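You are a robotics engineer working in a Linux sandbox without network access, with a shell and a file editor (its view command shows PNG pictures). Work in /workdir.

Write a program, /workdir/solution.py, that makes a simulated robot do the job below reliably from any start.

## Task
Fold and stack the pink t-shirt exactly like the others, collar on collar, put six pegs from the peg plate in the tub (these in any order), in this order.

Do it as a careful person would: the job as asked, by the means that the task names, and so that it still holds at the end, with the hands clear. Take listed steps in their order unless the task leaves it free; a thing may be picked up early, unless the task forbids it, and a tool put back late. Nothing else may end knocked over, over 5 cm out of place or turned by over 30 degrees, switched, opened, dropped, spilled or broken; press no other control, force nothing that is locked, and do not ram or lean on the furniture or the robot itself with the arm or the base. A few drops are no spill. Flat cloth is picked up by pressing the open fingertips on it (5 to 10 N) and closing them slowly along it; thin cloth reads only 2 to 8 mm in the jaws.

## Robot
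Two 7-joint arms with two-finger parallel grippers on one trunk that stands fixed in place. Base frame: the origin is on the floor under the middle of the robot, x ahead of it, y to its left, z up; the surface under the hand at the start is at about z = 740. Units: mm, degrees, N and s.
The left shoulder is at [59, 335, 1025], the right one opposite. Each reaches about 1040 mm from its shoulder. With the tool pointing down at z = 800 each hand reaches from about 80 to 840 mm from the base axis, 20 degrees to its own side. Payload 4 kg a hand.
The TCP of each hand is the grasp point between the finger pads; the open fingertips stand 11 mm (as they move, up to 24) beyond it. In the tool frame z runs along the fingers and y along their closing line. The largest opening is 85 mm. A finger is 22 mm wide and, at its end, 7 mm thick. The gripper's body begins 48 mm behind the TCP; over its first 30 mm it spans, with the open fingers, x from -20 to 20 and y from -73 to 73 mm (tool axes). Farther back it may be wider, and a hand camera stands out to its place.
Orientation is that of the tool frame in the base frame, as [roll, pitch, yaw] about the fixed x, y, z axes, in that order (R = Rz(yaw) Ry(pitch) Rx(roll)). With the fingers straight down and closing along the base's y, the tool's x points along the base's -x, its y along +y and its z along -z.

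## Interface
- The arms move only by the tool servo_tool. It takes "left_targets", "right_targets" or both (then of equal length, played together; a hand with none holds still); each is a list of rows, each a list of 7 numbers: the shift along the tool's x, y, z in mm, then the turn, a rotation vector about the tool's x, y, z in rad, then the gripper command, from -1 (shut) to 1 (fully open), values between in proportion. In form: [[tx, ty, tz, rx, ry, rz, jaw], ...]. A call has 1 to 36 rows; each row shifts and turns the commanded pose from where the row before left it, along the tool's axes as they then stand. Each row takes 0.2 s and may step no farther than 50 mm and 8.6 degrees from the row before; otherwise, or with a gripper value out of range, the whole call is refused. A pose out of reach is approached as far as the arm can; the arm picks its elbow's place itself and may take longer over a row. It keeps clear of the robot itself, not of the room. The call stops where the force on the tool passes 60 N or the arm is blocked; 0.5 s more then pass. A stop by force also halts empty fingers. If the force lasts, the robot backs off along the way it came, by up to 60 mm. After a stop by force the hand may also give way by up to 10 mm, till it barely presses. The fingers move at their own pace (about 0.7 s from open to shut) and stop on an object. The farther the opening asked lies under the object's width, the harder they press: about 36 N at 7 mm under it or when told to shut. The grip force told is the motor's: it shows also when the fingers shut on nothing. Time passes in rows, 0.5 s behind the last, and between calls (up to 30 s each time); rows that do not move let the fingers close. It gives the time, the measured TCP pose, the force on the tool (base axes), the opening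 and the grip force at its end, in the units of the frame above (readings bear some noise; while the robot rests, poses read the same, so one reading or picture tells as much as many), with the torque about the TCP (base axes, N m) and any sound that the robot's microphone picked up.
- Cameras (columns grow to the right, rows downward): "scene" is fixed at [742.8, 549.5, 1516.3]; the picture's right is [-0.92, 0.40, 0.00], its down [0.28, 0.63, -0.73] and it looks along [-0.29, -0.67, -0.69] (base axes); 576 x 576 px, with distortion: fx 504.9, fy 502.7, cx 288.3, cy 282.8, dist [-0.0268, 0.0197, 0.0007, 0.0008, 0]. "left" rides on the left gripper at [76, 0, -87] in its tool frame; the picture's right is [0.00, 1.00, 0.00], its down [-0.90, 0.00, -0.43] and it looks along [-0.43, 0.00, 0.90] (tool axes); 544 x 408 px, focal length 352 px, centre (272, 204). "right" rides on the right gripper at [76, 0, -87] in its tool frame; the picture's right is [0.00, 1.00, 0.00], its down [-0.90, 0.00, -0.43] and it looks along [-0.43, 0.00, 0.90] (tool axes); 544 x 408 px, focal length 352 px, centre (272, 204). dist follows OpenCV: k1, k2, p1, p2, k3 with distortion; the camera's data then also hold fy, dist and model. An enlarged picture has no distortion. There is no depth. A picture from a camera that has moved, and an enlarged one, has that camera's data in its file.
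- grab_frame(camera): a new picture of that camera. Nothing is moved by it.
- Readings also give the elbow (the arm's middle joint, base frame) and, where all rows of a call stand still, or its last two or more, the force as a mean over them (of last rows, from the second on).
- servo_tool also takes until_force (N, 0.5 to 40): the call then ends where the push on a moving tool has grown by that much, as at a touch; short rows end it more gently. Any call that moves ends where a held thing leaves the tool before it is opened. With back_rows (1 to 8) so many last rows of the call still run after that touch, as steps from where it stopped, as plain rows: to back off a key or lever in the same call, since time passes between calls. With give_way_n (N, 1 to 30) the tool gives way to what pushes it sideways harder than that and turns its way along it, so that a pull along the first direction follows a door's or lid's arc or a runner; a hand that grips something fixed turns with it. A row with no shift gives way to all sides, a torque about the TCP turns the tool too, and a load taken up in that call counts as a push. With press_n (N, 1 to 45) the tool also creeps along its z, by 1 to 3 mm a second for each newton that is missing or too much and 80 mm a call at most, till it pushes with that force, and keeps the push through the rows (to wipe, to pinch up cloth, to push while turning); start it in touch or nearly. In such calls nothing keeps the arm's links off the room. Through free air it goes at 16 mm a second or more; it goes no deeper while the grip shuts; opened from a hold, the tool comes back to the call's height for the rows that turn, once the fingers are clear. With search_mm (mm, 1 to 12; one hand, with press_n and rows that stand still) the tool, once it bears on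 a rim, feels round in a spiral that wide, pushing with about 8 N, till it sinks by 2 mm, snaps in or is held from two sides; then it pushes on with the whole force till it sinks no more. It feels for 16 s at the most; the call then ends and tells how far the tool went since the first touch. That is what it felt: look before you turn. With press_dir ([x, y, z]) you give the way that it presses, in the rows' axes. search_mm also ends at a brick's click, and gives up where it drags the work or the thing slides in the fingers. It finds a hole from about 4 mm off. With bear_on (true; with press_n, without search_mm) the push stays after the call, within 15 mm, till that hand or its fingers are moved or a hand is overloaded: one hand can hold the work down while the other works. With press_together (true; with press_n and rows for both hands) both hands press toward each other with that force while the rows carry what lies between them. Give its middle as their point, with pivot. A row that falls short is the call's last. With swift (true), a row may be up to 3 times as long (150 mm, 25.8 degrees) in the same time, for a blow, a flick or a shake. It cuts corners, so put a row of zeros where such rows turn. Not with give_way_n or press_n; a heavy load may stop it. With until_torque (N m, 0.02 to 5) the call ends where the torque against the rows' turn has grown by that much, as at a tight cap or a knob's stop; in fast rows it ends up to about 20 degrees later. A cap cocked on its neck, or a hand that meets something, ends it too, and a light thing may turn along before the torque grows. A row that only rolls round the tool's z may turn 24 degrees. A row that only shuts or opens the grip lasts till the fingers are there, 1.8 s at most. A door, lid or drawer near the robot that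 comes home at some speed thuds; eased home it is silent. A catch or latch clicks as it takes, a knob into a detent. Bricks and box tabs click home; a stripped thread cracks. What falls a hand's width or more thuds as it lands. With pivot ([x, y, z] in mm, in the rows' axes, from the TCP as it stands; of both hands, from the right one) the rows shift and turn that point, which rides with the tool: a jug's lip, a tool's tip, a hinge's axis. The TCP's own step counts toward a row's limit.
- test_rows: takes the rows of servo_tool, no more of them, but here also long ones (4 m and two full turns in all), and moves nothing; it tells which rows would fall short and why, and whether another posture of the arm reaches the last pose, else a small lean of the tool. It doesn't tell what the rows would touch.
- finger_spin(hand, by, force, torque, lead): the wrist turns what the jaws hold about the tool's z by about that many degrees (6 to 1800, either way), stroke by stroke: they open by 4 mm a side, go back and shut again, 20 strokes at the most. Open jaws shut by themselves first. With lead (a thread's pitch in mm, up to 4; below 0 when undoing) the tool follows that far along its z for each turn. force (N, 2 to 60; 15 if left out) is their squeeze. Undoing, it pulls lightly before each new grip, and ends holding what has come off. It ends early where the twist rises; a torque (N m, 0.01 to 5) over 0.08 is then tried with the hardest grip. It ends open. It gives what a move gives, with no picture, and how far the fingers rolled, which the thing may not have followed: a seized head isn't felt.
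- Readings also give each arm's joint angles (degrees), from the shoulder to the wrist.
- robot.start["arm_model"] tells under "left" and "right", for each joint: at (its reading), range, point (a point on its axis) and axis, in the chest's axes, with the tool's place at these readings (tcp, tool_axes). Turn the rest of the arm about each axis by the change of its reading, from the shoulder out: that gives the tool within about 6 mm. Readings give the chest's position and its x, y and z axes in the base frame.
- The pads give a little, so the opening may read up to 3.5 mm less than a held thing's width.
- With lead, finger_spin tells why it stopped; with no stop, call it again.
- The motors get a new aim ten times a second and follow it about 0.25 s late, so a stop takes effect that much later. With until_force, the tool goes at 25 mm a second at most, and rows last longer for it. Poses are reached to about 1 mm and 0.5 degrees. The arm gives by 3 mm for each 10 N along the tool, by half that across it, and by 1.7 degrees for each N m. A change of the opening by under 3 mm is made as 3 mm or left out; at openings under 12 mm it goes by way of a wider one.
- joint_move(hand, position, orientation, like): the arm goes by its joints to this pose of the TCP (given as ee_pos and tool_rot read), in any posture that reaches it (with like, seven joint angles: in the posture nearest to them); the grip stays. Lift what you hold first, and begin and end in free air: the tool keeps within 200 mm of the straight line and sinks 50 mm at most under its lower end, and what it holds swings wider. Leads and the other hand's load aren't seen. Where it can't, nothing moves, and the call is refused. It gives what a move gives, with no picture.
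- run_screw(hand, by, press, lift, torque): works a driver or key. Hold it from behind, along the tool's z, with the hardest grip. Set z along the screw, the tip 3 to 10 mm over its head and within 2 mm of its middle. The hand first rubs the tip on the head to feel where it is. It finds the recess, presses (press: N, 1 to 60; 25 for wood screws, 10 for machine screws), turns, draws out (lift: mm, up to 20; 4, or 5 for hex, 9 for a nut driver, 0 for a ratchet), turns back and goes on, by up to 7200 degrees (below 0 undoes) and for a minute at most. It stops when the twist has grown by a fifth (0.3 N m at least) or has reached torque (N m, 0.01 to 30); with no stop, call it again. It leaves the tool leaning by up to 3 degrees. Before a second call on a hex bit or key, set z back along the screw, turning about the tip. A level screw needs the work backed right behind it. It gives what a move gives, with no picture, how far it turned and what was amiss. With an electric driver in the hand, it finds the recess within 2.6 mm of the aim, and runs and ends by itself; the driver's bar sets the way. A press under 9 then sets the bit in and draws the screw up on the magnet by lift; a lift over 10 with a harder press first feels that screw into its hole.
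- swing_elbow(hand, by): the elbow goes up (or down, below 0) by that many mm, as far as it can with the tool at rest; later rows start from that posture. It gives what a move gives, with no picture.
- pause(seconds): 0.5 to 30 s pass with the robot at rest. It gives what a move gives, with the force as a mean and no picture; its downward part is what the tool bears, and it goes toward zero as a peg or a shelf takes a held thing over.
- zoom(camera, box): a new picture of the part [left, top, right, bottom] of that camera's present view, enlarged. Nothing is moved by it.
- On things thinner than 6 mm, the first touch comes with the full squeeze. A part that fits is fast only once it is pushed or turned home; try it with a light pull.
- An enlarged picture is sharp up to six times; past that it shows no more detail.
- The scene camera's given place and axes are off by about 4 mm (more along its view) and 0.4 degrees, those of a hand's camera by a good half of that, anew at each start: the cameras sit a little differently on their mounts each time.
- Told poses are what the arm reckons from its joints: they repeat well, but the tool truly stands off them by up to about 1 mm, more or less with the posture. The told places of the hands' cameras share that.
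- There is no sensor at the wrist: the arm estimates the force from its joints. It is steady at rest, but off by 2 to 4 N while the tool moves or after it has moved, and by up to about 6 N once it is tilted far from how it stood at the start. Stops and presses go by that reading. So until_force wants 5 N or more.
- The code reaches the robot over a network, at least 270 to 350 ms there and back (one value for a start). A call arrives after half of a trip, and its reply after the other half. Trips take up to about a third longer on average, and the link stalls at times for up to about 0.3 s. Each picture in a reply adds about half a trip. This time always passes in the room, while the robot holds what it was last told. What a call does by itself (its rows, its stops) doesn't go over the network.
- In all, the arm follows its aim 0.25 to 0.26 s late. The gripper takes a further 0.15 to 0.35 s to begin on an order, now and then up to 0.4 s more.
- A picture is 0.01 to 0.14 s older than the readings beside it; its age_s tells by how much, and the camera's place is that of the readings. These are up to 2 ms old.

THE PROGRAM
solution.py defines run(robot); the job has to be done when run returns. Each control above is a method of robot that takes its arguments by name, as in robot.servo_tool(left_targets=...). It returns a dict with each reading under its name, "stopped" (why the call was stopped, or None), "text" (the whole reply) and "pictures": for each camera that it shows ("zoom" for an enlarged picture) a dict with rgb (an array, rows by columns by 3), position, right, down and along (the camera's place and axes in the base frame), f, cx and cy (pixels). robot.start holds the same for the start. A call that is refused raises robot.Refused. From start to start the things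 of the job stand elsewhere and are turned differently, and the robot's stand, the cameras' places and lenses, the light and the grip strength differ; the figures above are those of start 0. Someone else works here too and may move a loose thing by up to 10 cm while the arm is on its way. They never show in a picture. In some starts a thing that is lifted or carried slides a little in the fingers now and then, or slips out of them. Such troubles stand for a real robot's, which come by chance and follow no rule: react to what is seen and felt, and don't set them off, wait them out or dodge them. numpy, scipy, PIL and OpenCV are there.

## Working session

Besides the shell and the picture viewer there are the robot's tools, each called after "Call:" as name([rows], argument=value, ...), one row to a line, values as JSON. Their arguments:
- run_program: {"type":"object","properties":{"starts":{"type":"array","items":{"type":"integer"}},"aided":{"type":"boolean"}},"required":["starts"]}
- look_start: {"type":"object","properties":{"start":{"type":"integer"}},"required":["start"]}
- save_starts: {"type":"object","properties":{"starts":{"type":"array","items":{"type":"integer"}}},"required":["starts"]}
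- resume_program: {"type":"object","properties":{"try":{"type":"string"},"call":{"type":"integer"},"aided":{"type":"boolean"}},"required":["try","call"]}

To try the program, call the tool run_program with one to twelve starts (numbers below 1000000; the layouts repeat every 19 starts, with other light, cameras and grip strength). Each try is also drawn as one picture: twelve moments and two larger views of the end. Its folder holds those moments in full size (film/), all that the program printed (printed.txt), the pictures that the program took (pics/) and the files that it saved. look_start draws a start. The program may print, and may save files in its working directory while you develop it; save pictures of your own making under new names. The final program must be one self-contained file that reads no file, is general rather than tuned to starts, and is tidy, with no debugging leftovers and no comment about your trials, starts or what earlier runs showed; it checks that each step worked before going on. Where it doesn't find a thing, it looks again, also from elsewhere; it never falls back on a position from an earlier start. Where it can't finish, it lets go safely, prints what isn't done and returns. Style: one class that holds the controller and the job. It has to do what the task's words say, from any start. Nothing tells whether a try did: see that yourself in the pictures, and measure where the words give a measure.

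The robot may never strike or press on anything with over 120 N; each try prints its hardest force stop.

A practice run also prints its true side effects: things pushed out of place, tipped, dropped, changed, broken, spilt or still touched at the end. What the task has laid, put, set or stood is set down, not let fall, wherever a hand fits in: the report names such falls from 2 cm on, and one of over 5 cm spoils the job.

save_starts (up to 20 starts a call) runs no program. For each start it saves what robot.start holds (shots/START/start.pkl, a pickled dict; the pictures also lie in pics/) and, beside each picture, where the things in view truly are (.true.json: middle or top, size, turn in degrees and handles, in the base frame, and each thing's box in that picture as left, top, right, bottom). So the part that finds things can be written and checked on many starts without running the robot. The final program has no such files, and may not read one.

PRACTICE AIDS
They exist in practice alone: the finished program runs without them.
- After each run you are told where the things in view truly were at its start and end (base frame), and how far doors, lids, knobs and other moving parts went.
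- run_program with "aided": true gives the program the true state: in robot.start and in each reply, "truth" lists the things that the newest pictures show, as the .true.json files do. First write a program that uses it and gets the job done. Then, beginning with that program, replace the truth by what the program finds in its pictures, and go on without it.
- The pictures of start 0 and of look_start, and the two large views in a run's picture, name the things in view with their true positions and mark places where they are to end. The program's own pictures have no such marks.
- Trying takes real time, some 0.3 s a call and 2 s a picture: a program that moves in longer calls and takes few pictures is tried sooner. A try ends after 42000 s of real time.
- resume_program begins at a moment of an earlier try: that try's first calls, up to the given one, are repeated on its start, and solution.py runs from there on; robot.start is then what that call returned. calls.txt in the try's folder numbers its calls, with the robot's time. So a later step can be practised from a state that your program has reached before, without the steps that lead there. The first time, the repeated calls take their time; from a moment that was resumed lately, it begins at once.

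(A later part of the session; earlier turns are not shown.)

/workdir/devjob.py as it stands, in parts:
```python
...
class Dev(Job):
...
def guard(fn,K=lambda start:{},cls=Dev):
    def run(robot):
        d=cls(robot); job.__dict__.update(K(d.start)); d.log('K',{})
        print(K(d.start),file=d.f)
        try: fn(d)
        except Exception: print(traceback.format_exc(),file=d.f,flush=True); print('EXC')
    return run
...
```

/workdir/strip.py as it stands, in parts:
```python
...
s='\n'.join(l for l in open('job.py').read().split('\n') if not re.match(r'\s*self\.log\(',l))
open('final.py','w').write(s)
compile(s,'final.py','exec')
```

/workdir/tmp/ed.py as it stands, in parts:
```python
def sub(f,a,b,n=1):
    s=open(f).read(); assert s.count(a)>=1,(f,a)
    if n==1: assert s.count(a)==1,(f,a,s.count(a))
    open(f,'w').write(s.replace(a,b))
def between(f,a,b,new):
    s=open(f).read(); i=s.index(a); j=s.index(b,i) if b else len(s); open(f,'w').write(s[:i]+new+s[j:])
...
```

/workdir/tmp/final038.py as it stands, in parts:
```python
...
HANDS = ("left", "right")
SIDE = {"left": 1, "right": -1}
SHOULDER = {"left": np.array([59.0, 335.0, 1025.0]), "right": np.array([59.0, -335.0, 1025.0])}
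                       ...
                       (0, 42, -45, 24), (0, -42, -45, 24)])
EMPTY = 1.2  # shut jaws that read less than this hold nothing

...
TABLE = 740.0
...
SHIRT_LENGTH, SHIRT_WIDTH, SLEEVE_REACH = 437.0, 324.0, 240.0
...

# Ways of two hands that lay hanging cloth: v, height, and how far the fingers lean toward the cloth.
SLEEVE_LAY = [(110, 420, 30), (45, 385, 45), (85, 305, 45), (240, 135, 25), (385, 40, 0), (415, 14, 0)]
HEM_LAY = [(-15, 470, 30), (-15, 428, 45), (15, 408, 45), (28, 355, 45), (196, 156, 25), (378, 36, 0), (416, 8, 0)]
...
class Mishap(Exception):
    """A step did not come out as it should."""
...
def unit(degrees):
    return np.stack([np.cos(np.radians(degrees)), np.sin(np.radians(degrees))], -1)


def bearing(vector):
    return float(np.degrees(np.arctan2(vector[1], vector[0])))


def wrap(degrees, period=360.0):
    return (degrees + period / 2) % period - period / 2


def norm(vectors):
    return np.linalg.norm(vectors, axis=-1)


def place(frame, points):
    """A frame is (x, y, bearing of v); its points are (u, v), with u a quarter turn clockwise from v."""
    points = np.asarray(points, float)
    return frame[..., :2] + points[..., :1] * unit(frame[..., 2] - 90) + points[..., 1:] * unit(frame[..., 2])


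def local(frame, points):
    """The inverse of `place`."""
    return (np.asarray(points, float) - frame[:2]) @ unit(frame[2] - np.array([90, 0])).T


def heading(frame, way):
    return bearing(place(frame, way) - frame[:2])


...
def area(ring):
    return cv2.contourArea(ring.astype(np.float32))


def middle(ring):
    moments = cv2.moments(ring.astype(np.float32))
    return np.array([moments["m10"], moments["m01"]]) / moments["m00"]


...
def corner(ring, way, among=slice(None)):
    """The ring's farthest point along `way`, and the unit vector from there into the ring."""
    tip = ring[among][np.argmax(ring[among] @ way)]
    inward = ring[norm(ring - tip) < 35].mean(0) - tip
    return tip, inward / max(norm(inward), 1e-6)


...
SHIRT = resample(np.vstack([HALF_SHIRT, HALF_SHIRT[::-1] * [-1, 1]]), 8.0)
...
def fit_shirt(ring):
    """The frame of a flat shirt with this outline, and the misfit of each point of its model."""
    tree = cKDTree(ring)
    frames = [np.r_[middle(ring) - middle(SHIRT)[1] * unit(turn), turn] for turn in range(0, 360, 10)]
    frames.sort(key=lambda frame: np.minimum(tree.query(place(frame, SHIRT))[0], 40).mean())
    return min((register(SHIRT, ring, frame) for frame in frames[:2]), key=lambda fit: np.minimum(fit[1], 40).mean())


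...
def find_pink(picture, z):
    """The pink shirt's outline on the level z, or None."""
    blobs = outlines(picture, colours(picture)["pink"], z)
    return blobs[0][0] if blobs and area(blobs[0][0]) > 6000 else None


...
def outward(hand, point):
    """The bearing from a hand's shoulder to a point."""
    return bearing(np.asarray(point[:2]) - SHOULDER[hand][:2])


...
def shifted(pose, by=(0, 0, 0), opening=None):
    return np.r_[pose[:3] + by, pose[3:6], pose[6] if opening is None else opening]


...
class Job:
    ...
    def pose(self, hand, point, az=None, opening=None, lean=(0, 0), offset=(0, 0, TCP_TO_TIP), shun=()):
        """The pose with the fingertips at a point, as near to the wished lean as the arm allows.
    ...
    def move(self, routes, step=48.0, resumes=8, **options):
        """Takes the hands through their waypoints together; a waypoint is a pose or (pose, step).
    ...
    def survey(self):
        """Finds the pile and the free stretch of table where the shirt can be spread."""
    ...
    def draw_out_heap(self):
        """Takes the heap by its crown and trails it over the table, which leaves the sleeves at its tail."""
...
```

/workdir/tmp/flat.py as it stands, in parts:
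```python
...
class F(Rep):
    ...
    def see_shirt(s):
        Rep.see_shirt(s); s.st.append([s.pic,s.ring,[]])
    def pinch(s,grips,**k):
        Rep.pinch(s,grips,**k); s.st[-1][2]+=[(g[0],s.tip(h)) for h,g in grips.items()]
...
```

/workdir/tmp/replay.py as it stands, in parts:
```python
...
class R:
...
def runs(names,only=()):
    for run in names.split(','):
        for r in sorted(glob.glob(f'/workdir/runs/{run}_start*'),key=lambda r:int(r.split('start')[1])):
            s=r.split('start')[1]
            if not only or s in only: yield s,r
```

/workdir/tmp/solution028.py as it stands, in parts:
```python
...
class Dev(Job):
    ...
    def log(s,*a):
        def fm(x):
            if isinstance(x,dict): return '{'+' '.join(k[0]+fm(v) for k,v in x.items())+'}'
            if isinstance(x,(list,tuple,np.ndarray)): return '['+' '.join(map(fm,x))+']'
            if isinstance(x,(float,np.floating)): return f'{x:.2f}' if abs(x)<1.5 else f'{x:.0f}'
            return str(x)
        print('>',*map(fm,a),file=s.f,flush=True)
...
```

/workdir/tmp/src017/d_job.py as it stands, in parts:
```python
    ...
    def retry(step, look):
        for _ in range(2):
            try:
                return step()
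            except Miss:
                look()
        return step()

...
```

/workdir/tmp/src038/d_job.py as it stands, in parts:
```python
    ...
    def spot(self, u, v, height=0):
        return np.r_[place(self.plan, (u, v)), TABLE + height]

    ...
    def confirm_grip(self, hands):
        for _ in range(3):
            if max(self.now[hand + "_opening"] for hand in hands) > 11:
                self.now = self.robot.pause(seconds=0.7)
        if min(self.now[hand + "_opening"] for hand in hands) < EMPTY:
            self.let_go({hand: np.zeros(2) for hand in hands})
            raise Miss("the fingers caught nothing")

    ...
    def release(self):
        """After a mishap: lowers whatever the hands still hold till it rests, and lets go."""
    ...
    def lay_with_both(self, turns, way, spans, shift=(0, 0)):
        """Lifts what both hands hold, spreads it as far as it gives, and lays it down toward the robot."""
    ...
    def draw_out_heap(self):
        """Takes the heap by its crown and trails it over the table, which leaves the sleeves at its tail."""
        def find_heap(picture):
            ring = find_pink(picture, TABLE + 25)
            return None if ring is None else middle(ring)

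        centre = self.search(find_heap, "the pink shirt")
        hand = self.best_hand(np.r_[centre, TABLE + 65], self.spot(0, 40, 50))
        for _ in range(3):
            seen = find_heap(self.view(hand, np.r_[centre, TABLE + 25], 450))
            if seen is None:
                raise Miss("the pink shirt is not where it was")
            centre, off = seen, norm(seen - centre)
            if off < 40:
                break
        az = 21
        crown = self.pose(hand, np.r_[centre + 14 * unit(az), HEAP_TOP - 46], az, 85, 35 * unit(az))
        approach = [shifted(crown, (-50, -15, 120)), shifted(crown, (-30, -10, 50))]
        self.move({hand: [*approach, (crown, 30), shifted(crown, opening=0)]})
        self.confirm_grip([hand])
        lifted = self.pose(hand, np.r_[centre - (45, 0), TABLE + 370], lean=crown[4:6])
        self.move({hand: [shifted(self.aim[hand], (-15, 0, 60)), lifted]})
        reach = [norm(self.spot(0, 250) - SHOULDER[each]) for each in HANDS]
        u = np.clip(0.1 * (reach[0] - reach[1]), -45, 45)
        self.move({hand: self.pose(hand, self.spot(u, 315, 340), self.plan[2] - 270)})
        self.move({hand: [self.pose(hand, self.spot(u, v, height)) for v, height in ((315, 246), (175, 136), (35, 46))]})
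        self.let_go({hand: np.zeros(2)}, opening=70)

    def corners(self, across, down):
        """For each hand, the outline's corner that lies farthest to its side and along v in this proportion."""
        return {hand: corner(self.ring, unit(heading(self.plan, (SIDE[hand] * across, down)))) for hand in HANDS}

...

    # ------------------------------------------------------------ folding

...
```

View /workdir/tmp/v0.png

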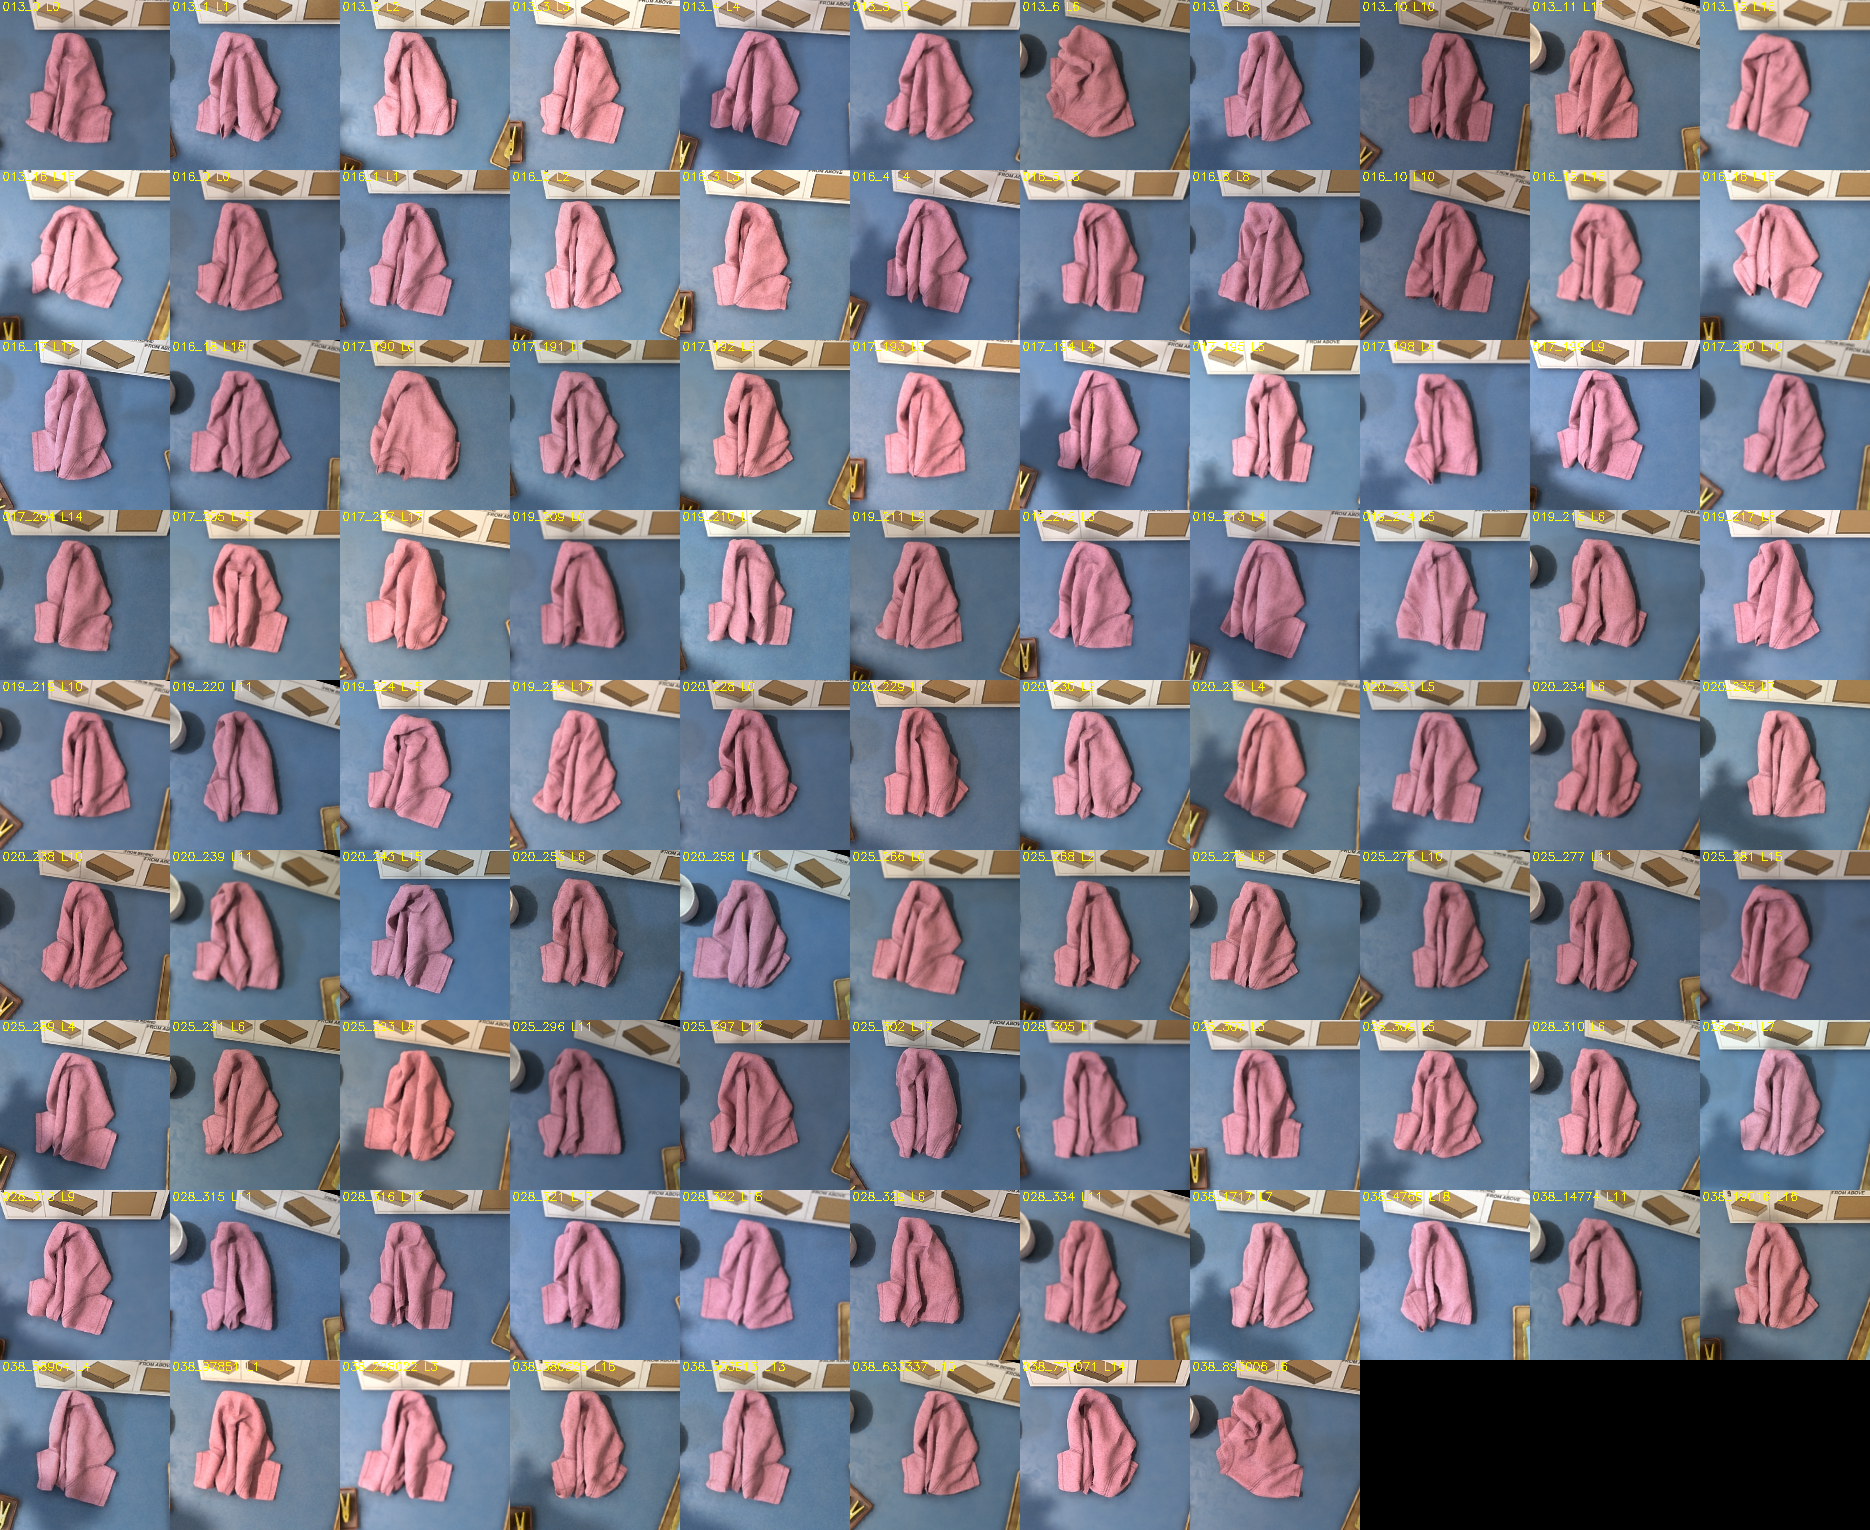

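View /workdir/tmp/v1.png

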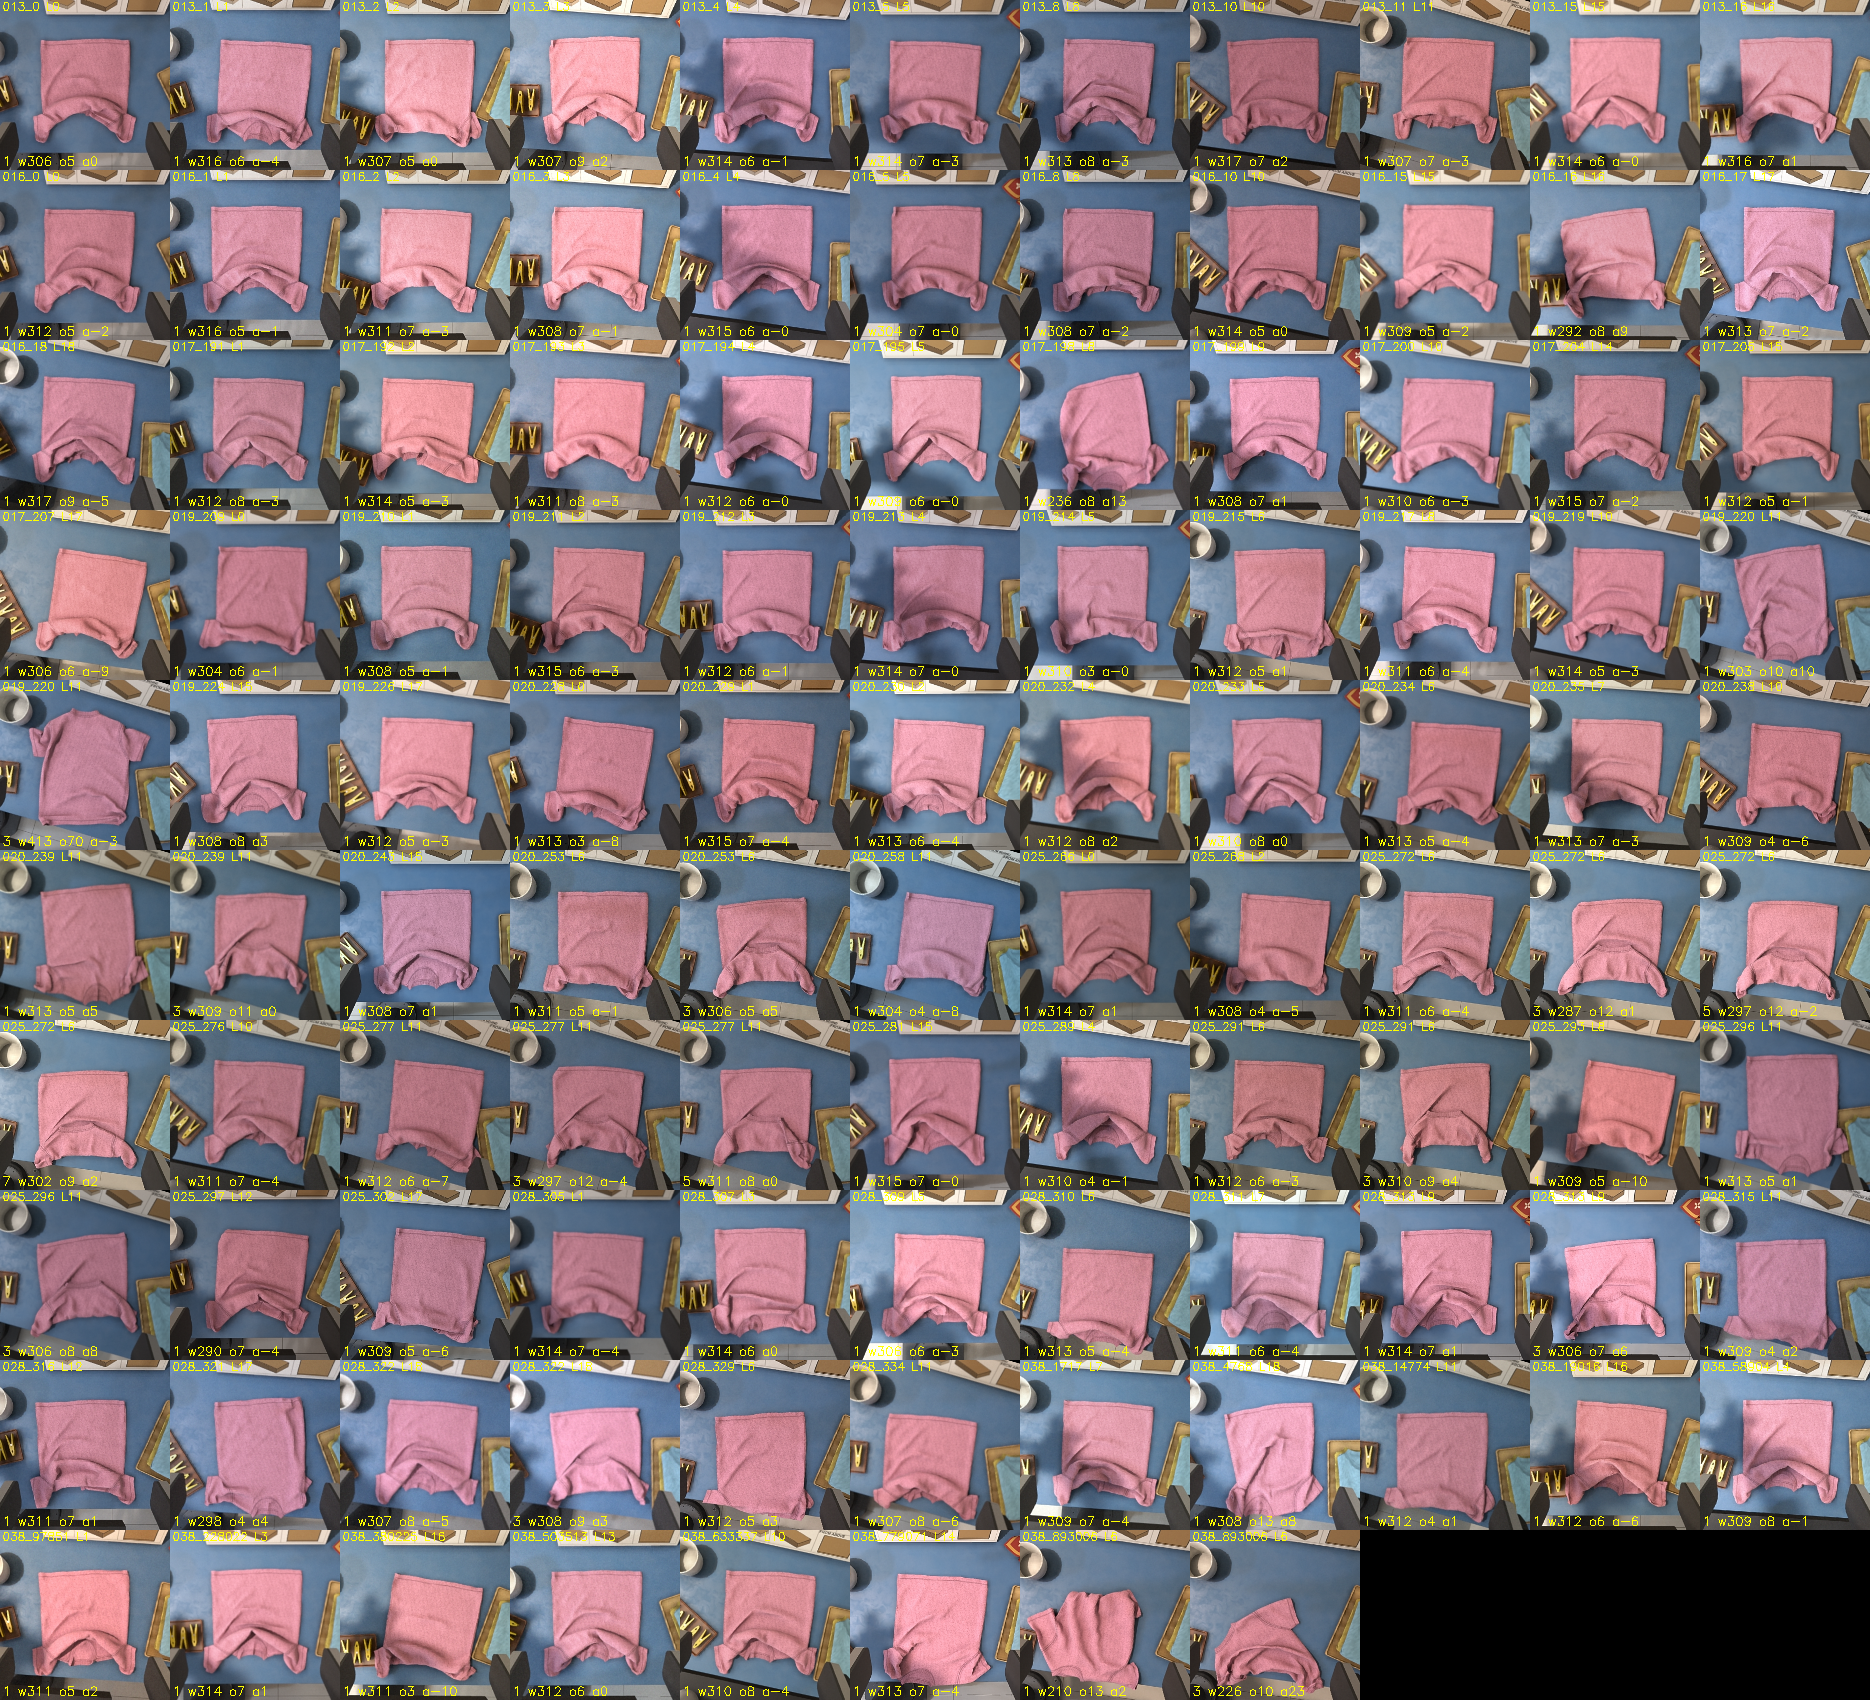

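```bash
cd /workdir && cat > tmp/crown.py <<'EOF'
import sys; sys.path.insert(0,'/workdir'); sys.path.insert(0,'/workdir/tmp')
from flat import *
OFF={0:(0,0),1:(-50,0),2:(-50,0),3:(0,50),4:(-100,250),5:(0,350),6:(100,-150),7:(-50,300),8:(0,150),9:(-50,100),10:(-100,450),11:(0,-250),12:(-50,0),13:(-50,0),14:(0,100),15:(50,100),16:(-50,100),17:(50,0),18:(0,50)}
rows=[];pics={}
for run in '013,016,017,019,020,025,028'.split(','):
    for st,r in runs(run):
        fs=sorted(glob.glob(r+'/p*draw_out*.pkl'))
        if fs: pics[run+'_'+st]={k:(np.array(v) if isinstance(v,list) else v) for k,v in pickle.load(open(fs[-1],'rb'))['pic'].items()}
class C(F):
    def view(s,*a):
        s.lastview=F.view(s,*a); return s.lastview
for st,r in runs('038'):
    j=C(r); j.survey(); j.draw_out_heap(); pics['038_'+st]=j.lastview
pickle.dump(pics,open('tmp/heap_pics.pkl','wb'))
for k,p in pics.items():
    L=int(k[4:])%19; true=np.array([868,-22])+OFF[L]; ring=find_pink(p,TABLE+25)
    rows.append((L,k,(middle(ring)-true).round(),(p['position']-np.r_[true,0]).round(),round(area(ring)/100)))
for r in sorted(rows,key=lambda r:r[:2]): print(*r)
EOF
python3 tmp/crown.py
```

```text
0 013_0 [-4.  5.] [-101.    4. 1203.] 267
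0 016_0 [-4.  5.] [-101.    5. 1203.] 267
0 017_190 [-5.  4.] [-103.    3. 1202.] 271
0 019_209 [-3.  5.] [ -99.    4. 1204.] 270
0 020_228 [-1.  7.] [ -97.    6. 1203.] 276
0 025_266 [-2. -1.] [-1.000e+02 -1.000e+00  1.204e+03] 274
1 013_1 [-57. -38.] [-102.  -42. 1214.] 273
1 016_1 [-58. -39.] [-100.  -43. 1212.] 273
1 017_191 [-54. -37.] [-100.  -40. 1213.] 267
1 019_210 [-50. -37.] [ -89.  -41. 1214.] 268
1 020_229 [-51. -40.] [ -93.  -45. 1214.] 278
1 028_305 [-52. -41.] [ -94.  -45. 1213.] 269
1 038_97851 [-55. -41.] [ -95.  -47. 1214.] 272
2 013_2 [-34.  38.] [ -88.   28. 1214.] 256
2 016_2 [-33.  37.] [ -87.   28. 1214.] 249
2 017_192 [-38.  37.] [-122.   38. 1210.] 256
2 019_211 [-39.  38.] [ -93.   34. 1213.] 273
2 020_230 [-35.  35.] [-117.   31. 1209.] 269
2 025_268 [-35.  36.] [-118.   31. 1209.] 269
3 013_3 [-41.  21.] [-127.  -20. 1210.] 266
3 016_3 [-41.  21.] [-127.  -20. 1210.] 265
3 017_193 [-43.  21.] [-132.    5. 1210.] 266
3 019_212 [-45.  21.] [-129.  -20. 1209.] 263
3 028_307 [-38.  27.] [-122.   -5. 1209.] 276
3 038_228022 [-38.  25.] [-116.  -16. 1208.] 272
4 013_4 [-32.   1.] [ -75.   -9. 1213.] 260
4 016_4 [-32.   1.] [ -79.   -9. 1214.] 260
4 017_194 [-33.   5.] [ -79.  -12. 1215.] 266
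4 019_213 [-33.   2.] [ -77.   -4. 1213.] 274
4 020_232 [-32.   2.] [ -77.   -8. 1215.] 270
4 025_289 [-33.   2.] [ -81.   -3. 1215.] 269
4 038_58904 [-33.  -1.] [ -79.   -2. 1215.] 265
5 013_5 [-38.  17.] [-104.   19. 1214.] 267
5 016_5 [-38.  17.] [-105.   17. 1216.] 267
5 017_195 [-35.  18.] [-109.   18. 1214.] 271
5 019_214 [-34.  18.] [-100.   25. 1213.] 277
5 020_233 [-36.  15.] [-103.   17. 1214.] 270
5 028_309 [-38.  15.] [-106.   17. 1215.] 272
6 013_6 [-38.  19.] [-138.  -11. 1209.] 276
6 019_215 [-34.  19.] [-126.  -11. 1209.] 269
6 020_234 [-36.  18.] [-132.  -15. 1211.] 276
6 020_253 [-36.  19.] [-126.  -18. 1210.] 266
6 025_272 [-40.  19.] [-140.   19. 1209.] 267
6 025_291 [-35.  17.] [-129.  -15. 1209.] 265
6 028_310 [-36.  22.] [-127.   -9. 1210.] 273
6 028_329 [-33.  23.] [-156.   25. 1203.] 275
6 038_893006 [-40.  16.] [-139.   15. 1210.] 271
7 020_235 [-53.  29.] [ -97.   20. 1213.] 272
7 028_311 [-53.  30.] [ -89.   26. 1214.] 267
7 038_1717 [-50.  32.] [ -98.   20. 1214.] 270
8 013_8 [-35.  41.] [ -99.   42. 1216.] 275
8 016_8 [-35.  41.] [ -99.   41. 1215.] 275
8 017_198 [-28.  40.] [ -93.   41. 1214.] 274
8 019_217 [-34.  41.] [ -86.   32. 1215.] 274
8 025_293 [-34.  42.] [ -96.   36. 1213.] 273
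9 017_199 [-24.  -1.] [-109.  -39. 1209.] 261
9 028_313 [-27.  -3.] [-110.  -10. 1210.] 270
10 013_10 [-22.  -2.] [ -76.   -4. 1214.] 275
10 016_10 [-22.  -3.] [ -75.   -4. 1214.] 275
10 017_200 [-24.   1.] [ -76.   -3. 1215.] 272
10 019_219 [-21.   1.] [ -75.   -0. 1215.] 274
10 020_238 [-25.   4.] [ -77.   -0. 1214.] 270
10 025_276 [-20.   1.] [-7.400e+01  1.000e+00  1.214e+03] 270
10 038_633337 [-19.  -3.] [ -73.   -9. 1214.] 270
11 013_11 [-28. -13.] [ -92.  -12. 1214.] 273
11 019_220 [-27. -12.] [ -91.  -16. 1215.] 263
11 020_239 [-29. -11.] [ -93.  -12. 1214.] 272
11 020_258 [-30. -13.] [ -90.  -14. 1215.] 261
11 025_277 [-29. -10.] [ -92.  -13. 1214.] 269
11 025_296 [-27. -12.] [ -92.   -9. 1215.] 280
11 028_315 [-27.  -9.] [ -91.   -7. 1212.] 270
11 028_334 [-32.  -9.] [ -99.   -8. 1214.] 274
11 038_14774 [-26. -11.] [ -89.  -10. 1214.] 275
12 025_297 [-19.  33.] [-111.   29. 1211.] 267
12 028_316 [-20.  33.] [-106.   29. 1210.] 267
13 038_503513 [-12.  15.] [-104.   17. 1210.] 270
14 017_204 [-7. 31.] [-105.  -31. 1200.] 275
14 038_779071 [-5. 31.] [-141.    7. 1203.] 267
15 013_15 [-19.  32.] [-116.   34. 1210.] 263
15 016_15 [-19.  33.] [-115.   33. 1209.] 263
15 017_205 [-17.  30.] [-115.   31. 1209.] 268
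15 019_224 [-18.  32.] [-114.   34. 1210.] 268
15 020_243 [-20.  32.] [-106.   32. 1210.] 272
15 025_281 [-19.  36.] [-116.   38. 1212.] 271
16 013_16 [-40. -18.] [-120.  -19. 1208.] 106
16 016_16 [-40. -17.] [-121.  -18. 1208.] 106
16 038_19016 [-49.  24.] [-127.  -18. 1210.] 268
16 038_380225 [-44.  22.] [-119.  -13. 1210.] 276
17 016_17 [-32.  29.] [-152.   24. 1204.] 264
17 017_207 [-29.  33.] [-141.   29. 1205.] 273
17 019_226 [-34.  36.] [-156.   36. 1204.] 273
17 025_302 [-28.  29.] [-137.   -3. 1204.] 272
17 028_321 [-30.  31.] [-149.   31. 1204.] 271
18 016_18 [-27.  20.] [-122.  -12. 1210.] 276
18 028_322 [-30.  13.] [-127.  -23. 1208.] 267
18 038_4768 [-24.  17.] [-119.  -15. 1210.] 268
```

```bash
cd /workdir && cat tmp/ed.py build.sh strip.py && cat > tmp/reachmax.py <<'EOF'
import sys; sys.path.insert(0,'/workdir'); sys.path.insert(0,'/workdir/tmp')
from flat import *
out=pickle.load(open('tmp/flat_all.pkl','rb')); R=[]
for k,(plan,P) in out.items():
    for i,p in enumerate(P):
        ring=find_pink(p,TABLE+6); w=(1,.55) if i==0 else (.6,-1) if i%2 else (1,-.2)
        for h in HANDS:
            R.append((round(norm(corner(ring,unit(heading(plan,(SIDE[h]*w[0],w[1]))))[0]-SHOULDER[h][:2])),k,i,h))
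print(sorted(R)[::-1][:30])
EOF
python3 tmp/reachmax.py
```

```text
def sub(f,a,b,n=1):
    s=open(f).read(); assert s.count(a)>=1,(f,a)
    if n==1: assert s.count(a)==1,(f,a,s.count(a))
    open(f,'w').write(s.replace(a,b))
def between(f,a,b,new):
    s=open(f).read(); i=s.index(a); j=s.index(b,i) if b else len(s); open(f,'w').write(s[:i]+new+s[j:])
A,B,C,D,E=[f'/workdir/src/{x}.py' for x in ('a_head','b_see','c_arm','d_job','e_pegs')]
cat src/a_head.py src/b_see.py src/c_arm.py src/d_job.py src/e_pegs.py > job.py
"""job.py without its log lines -> final.py"""
import re,os
os.system('sh build.sh')
s='\n'.join(l for l in open('job.py').read().split('\n') if not re.match(r'\s*self\.log\(',l))
open('final.py','w').write(s)
compile(s,'final.py','exec')
[(1044, '038_893006', 4, 'left'), (954, '025_277', 1, 'left'), (953, '025_291', 1, 'left'), (951, '020_258', 1, 'left'), (951, '020_253', 1, 'left'), (944, '020_234', 1, 'left'), (943, '019_215', 1, 'left'), (937, '025_272', 1, 'left'), (935, '025_272', 5, 'left'), (933, '025_296', 1, 'left'), (930, '013_11', 1, 'left'), (925, '025_272', 3, 'left'), (923, '025_277', 3, 'left'), (921, '020_239', 3, 'left'), (920, '025_291', 3, 'left'), (909, '038_893006', 1, 'left'), (904, '020_239', 1, 'left'), (900, '025_272', 7, 'left'), (897, '025_277', 5, 'left'), (893, '020_253', 3, 'left'), (890, '025_291', 4, 'left'), (889, '028_310', 1, 'left'), (881, '028_329', 1, 'left'), (880, '028_334', 1, 'left'), (879, '038_14774', 1, 'left'), (879, '025_296', 3, 'left'), (876, '025_302', 1, 'left'), (875, '019_220', 0, 'left'), (874, '019_220', 1, 'left'), (869, '028_315', 1, 'left')]
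```

```bash
cd /workdir && cat > tmp/e39.py <<'EOF'
import sys; sys.path.insert(0,'/workdir/tmp')
from ed import *
sub(A,'''EMPTY = 1.2 ''','''PINCH_REACH = 970.0  # how far from its shoulder a hand can pinch cloth on the table
EMPTY = 1.2 ''')
sub(D,'''        lifted = self.pose(hand, np.r_[centre - (45, 0), TABLE + 370], lean=crown[4:6])
        self.move({hand: [shifted(self.aim[hand], (-15, 0, 60)), lifted]})
        reach = [norm(self.spot(0, 250) - SHOULDER[each]) for each in HANDS]
        u = np.clip(0.1 * (reach[0] - reach[1]), -45, 45)
        self.move({hand: self.pose(hand, self.spot(u, 315, 340), self.plan[2] - 270)})
''','''        self.trail(hand, self.plan[2] - 270)

    def trail(self, hand, az):
        """Lifts what one hand holds, turns it, and lays it down away from the robot."""
        lifted = self.pose(hand, np.r_[self.tip(hand)[:2] - (58, 5), TABLE + 370], lean=self.aim[hand][4:6])
        self.move({hand: [shifted(self.aim[hand], (-15, 0, 60)), lifted]})
        self.confirm_grip([hand])
        reach = [norm(self.spot(0, 250) - SHOULDER[each]) for each in HANDS]
        u = np.clip(0.1 * (reach[0] - reach[1]), -45, 45)
        self.move({hand: self.pose(hand, self.spot(u, 315, 340), az)})
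''')
between(D,'    def corners(self, across, down):','    # ------------------------------------------------------------ folding','''    def turn_round(self):
        """Takes a flat shirt below its middle and trails it the other way round."""
        self.pinch({self.folder: (place(self.frame, (0, 300)), self.frame[2], 0)}, bias=0, slack=10)
        az = self.aim[self.folder][3]
        self.trail(self.folder, az - np.copysign(180, az - outward(self.folder, self.tip(self.folder))))

    def corners(self, left, right=None):
        """For each hand, the corner in its reach that lies farthest along a way (out to its own side, along v)."""
        found = {}
        for hand, (out, down) in zip(HANDS, (left, right or left)):
            reach = norm(self.ring - SHOULDER[hand][:2])
            near = reach < max(PINCH_REACH, reach.min() + 20)
            found[hand] = corner(self.ring, unit(heading(self.plan, (SIDE[hand] * out, down))), near)
        return found

    def span(self, *ways):
        """The two corners' distance, and how far the outline strays from the line between them."""
        left, right = (tip for tip, _ in self.corners(*ways).values())
        return norm(left - right), cKDTree(self.ring).query(np.linspace(left, right, 20))[0].max()

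    def spread(self, *ways):
        """Hangs the shirt from two corners. Held by its sleeves, it comes to lie with its hem at the far end."""
        grips = {hand: (tip + 16 * inward, bearing(inward), 0) for hand, (tip, inward) in self.corners(*ways).items()}
        self.pinch(grips, bias=0.5, slack=70)
        short = [np.clip(norm(self.spot(SIDE[hand] * 140, 90)[:2] - SHOULDER[hand][:2]) - 865, 0, 45) for hand in HANDS]
        shift = (0.7 * (short[0] - short[1]), max(short))
        self.lay_with_both(dict.fromkeys(HANDS, 0), SLEEVE_LAY, [400, 400, 400, 400, 340, 290], shift)

    def turn_over_by_hem(self):
        turns = {hand: -90 * SIDE[hand] for hand in HANDS}
        self.pinch({hand: (tip + 16 * inward, heading(self.plan, (-SIDE[hand], 1)), turns[hand])
                    for hand, (tip, inward) in self.corners(FAR_CORNER).items()}, bias=0.5)
        self.lay_with_both(turns, HEM_LAY, [SHIRT_WIDTH - 40] * len(HEM_LAY))

    def lay_anew(self, step, *ways):
        """Does a step that lays the shirt down anew, and looks how it lies then, even if the step broke off."""
        try:
            self.retry(lambda: step(*ways), self.see_shirt)
        except Mishap:
            self.release()
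        self.see_shirt()

    def bring_out_hem(self, *ways):
        """Spreads the shirt by ever better holds till its hem lies straight across the far end.

        After a lay from other places than the sleeves, one of these has flopped out to the side or forms the far tip."""
        for attempt in range(7):
            self.lay_anew(self.spread, *ways)
            width, bow = self.span(FAR_CORNER)
            self.log("hem", attempt, ways, width, bow)
            if -52 < width - SHIRT_WIDTH < 15 and bow < 25:
                return
            ways = [SIDE_TIP]
            if attempt and self.span(SIDE_TIP)[0] < 420:
                ways = max([(FAR_TIP, NEAR_CORNER), (NEAR_CORNER, FAR_TIP)], key=lambda pair: self.span(*pair))
        raise Mishap("the shirt's sleeves were not found")

    def flatten(self):
        """Lays the shirt out again and again till it lies flat on its front, collar at the far end."""
        self.retry(self.draw_out_heap, self.views.clear)
        self.see_shirt()
        way = NEAR_CORNER
        for worst in (11, 14, 18, 24):
            self.bring_out_hem(way)
            self.lay_anew(self.turn_over_by_hem)
            self.frame, misfit = fit_shirt(self.ring)
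            body, collar = np.abs(SHIRT[:, 0]) < SHIRT_WIDTH / 2 + 1, SHIRT[:, 1] < 20
            self.log("fit", self.frame - self.plan, misfit.mean(), misfit[body].mean(), misfit[collar].mean())
            nearer, askew = local(self.plan, self.frame[:2])[1], abs(wrap(self.frame[2] - self.plan[2]))
            if max(misfit[body].mean(), misfit[collar].mean(), 0.45 * nearer) < worst and askew < 20:
                return
            way = SLEEVE_TIP
        raise Mishap("the shirt would not lie flat")

''')
sub(A,'''# Ways of two hands that lay''','''# Directions in which a hand seeks a corner of the shirt's outline: out to its own side, and toward the robot.
NEAR_CORNER, SIDE_TIP, SLEEVE_TIP, FAR_CORNER, FAR_TIP = (1, 0.55), (1, 0.2), (1, -0.2), (0.6, -1), (0.2, -1)

# Ways of two hands that lay''')
EOF
python3 tmp/e39.py && sh build.sh && python3 tmp/flat.py 038 0,1,2 2>&1 | tail -13; grep -n "def draw_out_heap" -A38 src/d_job.py
```

```text
1717 7 [684. -44. 184.] [[5.0, 5.3, 3.9]]
4768 18 [ 756. -300.  188.] [[7.8, 5.6, 6.6]]
14774 11 [ 740. -500.  196.] [[3.8, 2.3, 2.6]]
19016 16 [ 708. -228.  180.] [[3.9, 4.1, 3.2]]
58904 4 [652. -60. 184.] [[5.1, 4.2, 3.2]]
97851 1 [ 684. -332.  184.] [[4.5, 3.8, 1.5]]
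228022 3 [ 756. -300.  180.] [[7.1, 3.1, 2.3]]
380225 16 [ 708. -228.  180.] [[7.6, 3.4, 6.1]]
503513 13 [ 708. -308.  180.] [[3.9, 2.5, 5.5]]
633337 10 [652. 164. 192.] [[6.8, 2.9, 3.9]]
779071 14 [ 748. -284.  180.] [[7.0, 4.6, 10.4]]
893006 6 [ 828. -444.  188.] []
179:    def draw_out_heap(self):
180-        """Takes the heap by its crown and trails it over the table, which leaves the sleeves at its tail."""
181-        def find_heap(picture):
182-            ring = find_pink(picture, TABLE + 25)
183-            return None if ring is None else middle(ring)
184-
185-        centre = self.search(find_heap, "the pink shirt")
186-        hand = self.best_hand(np.r_[centre, TABLE + 65], self.spot(0, 40, 50))
187-        for _ in range(3):
188-            seen = find_heap(self.view(hand, np.r_[centre, TABLE + 25], 450))
189-            if seen is None:
190-                raise Miss("the pink shirt is not where it was")
191-            centre, off = seen, norm(seen - centre)
192-            if off < 40:
193-                break
194-        az = 21
195-        crown = self.pose(hand, np.r_[centre + 14 * unit(az), HEAP_TOP - 46], az, 85, 35 * unit(az))
196-        approach = [shifted(crown, (-50, -15, 120)), shifted(crown, (-30, -10, 50))]
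197-        self.move({hand: [*approach, (crown, 30), shifted(crown, opening=0)]})
198-        self.confirm_grip([hand])
199-        self.trail(hand, self.plan[2] - 270)
200-
201-    def trail(self, hand, az):
202-        """Lifts what one hand holds, turns it, and lays it down away from the robot."""
203-        lifted = self.pose(hand, np.r_[self.tip(hand)[:2] - (58, 5), TABLE + 370], lean=self.aim[hand][4:6])
204-        self.move({hand: [shifted(self.aim[hand], (-15, 0, 60)), lifted]})
205-        self.confirm_grip([hand])
206-        reach = [norm(self.spot(0, 250) - SHOULDER[each]) for each in HANDS]
207-        u = np.clip(0.1 * (reach[0] - reach[1]), -45, 45)
208-        self.move({hand: self.pose(hand, self.spot(u, 315, 340), az)})
209-        self.move({hand: [self.pose(hand, self.spot(u, v, height)) for v, height in ((315, 246), (175, 136), (35, 46))]})
210-        self.let_go({hand: np.zeros(2)}, opening=70)
211-
212-    def turn_round(self):
213-        """Takes a flat shirt below its middle and trails it the other way round."""
214-        self.pinch({self.folder: (place(self.frame, (0, 300)), self.frame[2], 0)}, bias=0, slack=10)
215-        az = self.aim[self.folder][3]
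216-        self.trail(self.folder, az - np.copysign(180, az - outward(self.folder, self.tip(self.folder))))
217-
```

```bash
cd /workdir && cat > tmp/slips.py <<'EOF'
import sys; sys.path.insert(0,'/workdir')
from devjob import *
V={400:('sleeve','left'),405:('sleeve','left'),401:('sleeve','right'),410:('sleeve','right'),402:('hem','left'),429:('hem','left'),
   409:('hem','right'),415:('hemlate','right'),403:('drop',''),404:('flip',''),424:('flip','')}
class Slip(Dev):
    way=None; n=0; drawn=False
    def drop(s,h):
        s.log('INJECT',h); o=shifted(s.aim[h],opening=30); c=shifted(o,opening=0)
        Dev.move(s,{h:[o]*6+[c]*3})
    def lay_with_both(s,turns,way,*a):
        s.way='sleeve' if way is SLEEVE_LAY else 'hem'; s.n=0
        Dev.lay_with_both(s,turns,way,*a); s.way=None
    def trail(s,h,az):
        s.way='drop'; s.n=0; Dev.trail(s,h,az); s.way=None
    def move(s,routes,step=48.,resumes=8,**o):
        kind,h=V.get(s.start,('',''))
        if s.way and resumes==8:
            s.n+=1
            if kind==s.way and s.n==3:
                V.pop(s.start); s.drop(h or next(iter(routes)))
            elif kind=='hemlate' and s.way=='hem' and s.n==3:
                V.pop(s.start); Dev.move(s,{k:r[:4] for k,r in routes.items()},step); s.drop(h); routes={k:r[4:] for k,r in routes.items()}
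        return Dev.move(s,routes,step,resumes,**o)
    def draw_out_heap(s):
        if s.drawn: return s.turn_round()
        Dev.draw_out_heap(s); s.drawn=True
def go(d):
    d.survey(); d.flatten()
    if V.get(d.start,'  ')[0]=='flip':
        d.flatten(); d.flatten()
    d.log('DONE')
run=guard(go,cls=Slip)
EOF
cp tmp/slips.py solution.py; cat fake.py | head -50
```

```text
# dry run against canned pictures of a survey run: catches exceptions, shows plans and routes
import sys,os,pickle,glob,numpy as np,cv2
sys.path.insert(0,'/workdir')
from scipy.spatial.transform import Rotation as Ro
from job import *
from dev import OFF
class Fake:
    class Refused(Exception): pass
    def __init__(s,start):
        s.start=pickle.load(open(f'/workdir/shots/{start%19}/start.pkl','rb')); s.st={k:v for k,v in s.start.items() if k!='pictures'}; s.st['stopped']=None; s.off=np.array(OFF[start%19]); s.k=0
        r=glob.glob(f'/workdir/runs/0[01][09]_start{start%19}')[0]; s.P={os.path.basename(f)[1:-4]:pickle.load(open(f,'rb'))['pic'] for f in glob.glob(r+'/p*.pkl')}
        s.cloth=[pickle.load(open(f,'rb'))['pic'] for f in sorted(glob.glob('/workdir/runs/008_start19/p0[0-6]*.pkl'))+['/workdir/runs/008_start171/p06f.pkl']*9]
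    def servo_tool(s,**k):
        for h in HANDS:
            rows=k.get(h+'_targets')
            if not rows: continue
            assert len(rows)<=36
            R=Ro.from_euler('xyz',s.st[h+'_tool_rot'],degrees=True); p=np.array(s.st[h+'_ee_pos'],float); m=3 if k.get('swift') else 1; n=len(rows)
            for r in rows:
                assert np.isfinite(r).all() and np.linalg.norm(r[:3])<=50*m and np.degrees(np.linalg.norm(r[3:6]))<=8.6*m,r
                p=p+R.apply(r[:3]); R=R*Ro.from_rotvec(r[3:6]); z=R.apply([0,0,1]); d=norm(p-310*z-SHOULDER[h])
                if not 250<d<730: s.bad=max(getattr(s,'bad',0),abs(d-490)-240); print('  STRAIN',h,p.round(),round(d),__import__("solution").stage())
            s.st[h+'_ee_pos']=list(p); s.st[h+'_tool_rot']=list(R.as_euler('xyz',degrees=True)); s.st[h+'_opening']=max(8,42.5*(r[6]+1))
        s.st['time_s']+=.2*n+.8; return dict(s.st)
    def joint_move(s,hand,position,orientation,like):
        s.st[hand+'_ee_pos']=position; s.st[hand+'_tool_rot']=orientation; s.st[hand+'_joint angles']=like; s.st['time_s']+=7; return dict(s.st)
    def zoom(s,camera,box): return dict(s.st,pictures={'zoom':s.P['02s']})
    def pause(s,seconds): return dict(s.st)
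    def grab_frame(s,camera):
        import solution; st=solution.stage(); d=sys._getframe(1).f_locals['s'].d
        if 'see_shirt' in st or st==['stack']:
            p=dict(s.cloth[s.k]); s.k+=1; p['position']=np.array(p['position'])+np.r_[d.plan[:2]-[720,-335],0]
        elif 'see_pile' in st: p=s.P['04pile'] if 'sweep' not in st else s.P['03s']
        elif st[0]=='draw_out_heap': p=s.P['00s' if s.off[1]>=100 else '01s']
        elif st[0]=='survey': p=s.P[('00s' if camera=='left' else '01s') if d.plan is None else '05patch']
        else: p=s.P['06pegs']
        return dict(s.st,pictures={camera:p})
if __name__=='__main__':
    import solution
    for st in map(int,sys.argv[1:]):
        os.makedirs(f'/tmp/fake_start{st}',exist_ok=True); os.chdir(f'/tmp/fake_start{st}'); os.system('rm -f *'); f=Fake(st); solution.run(f); print(st,round(f.st['time_s']))
```

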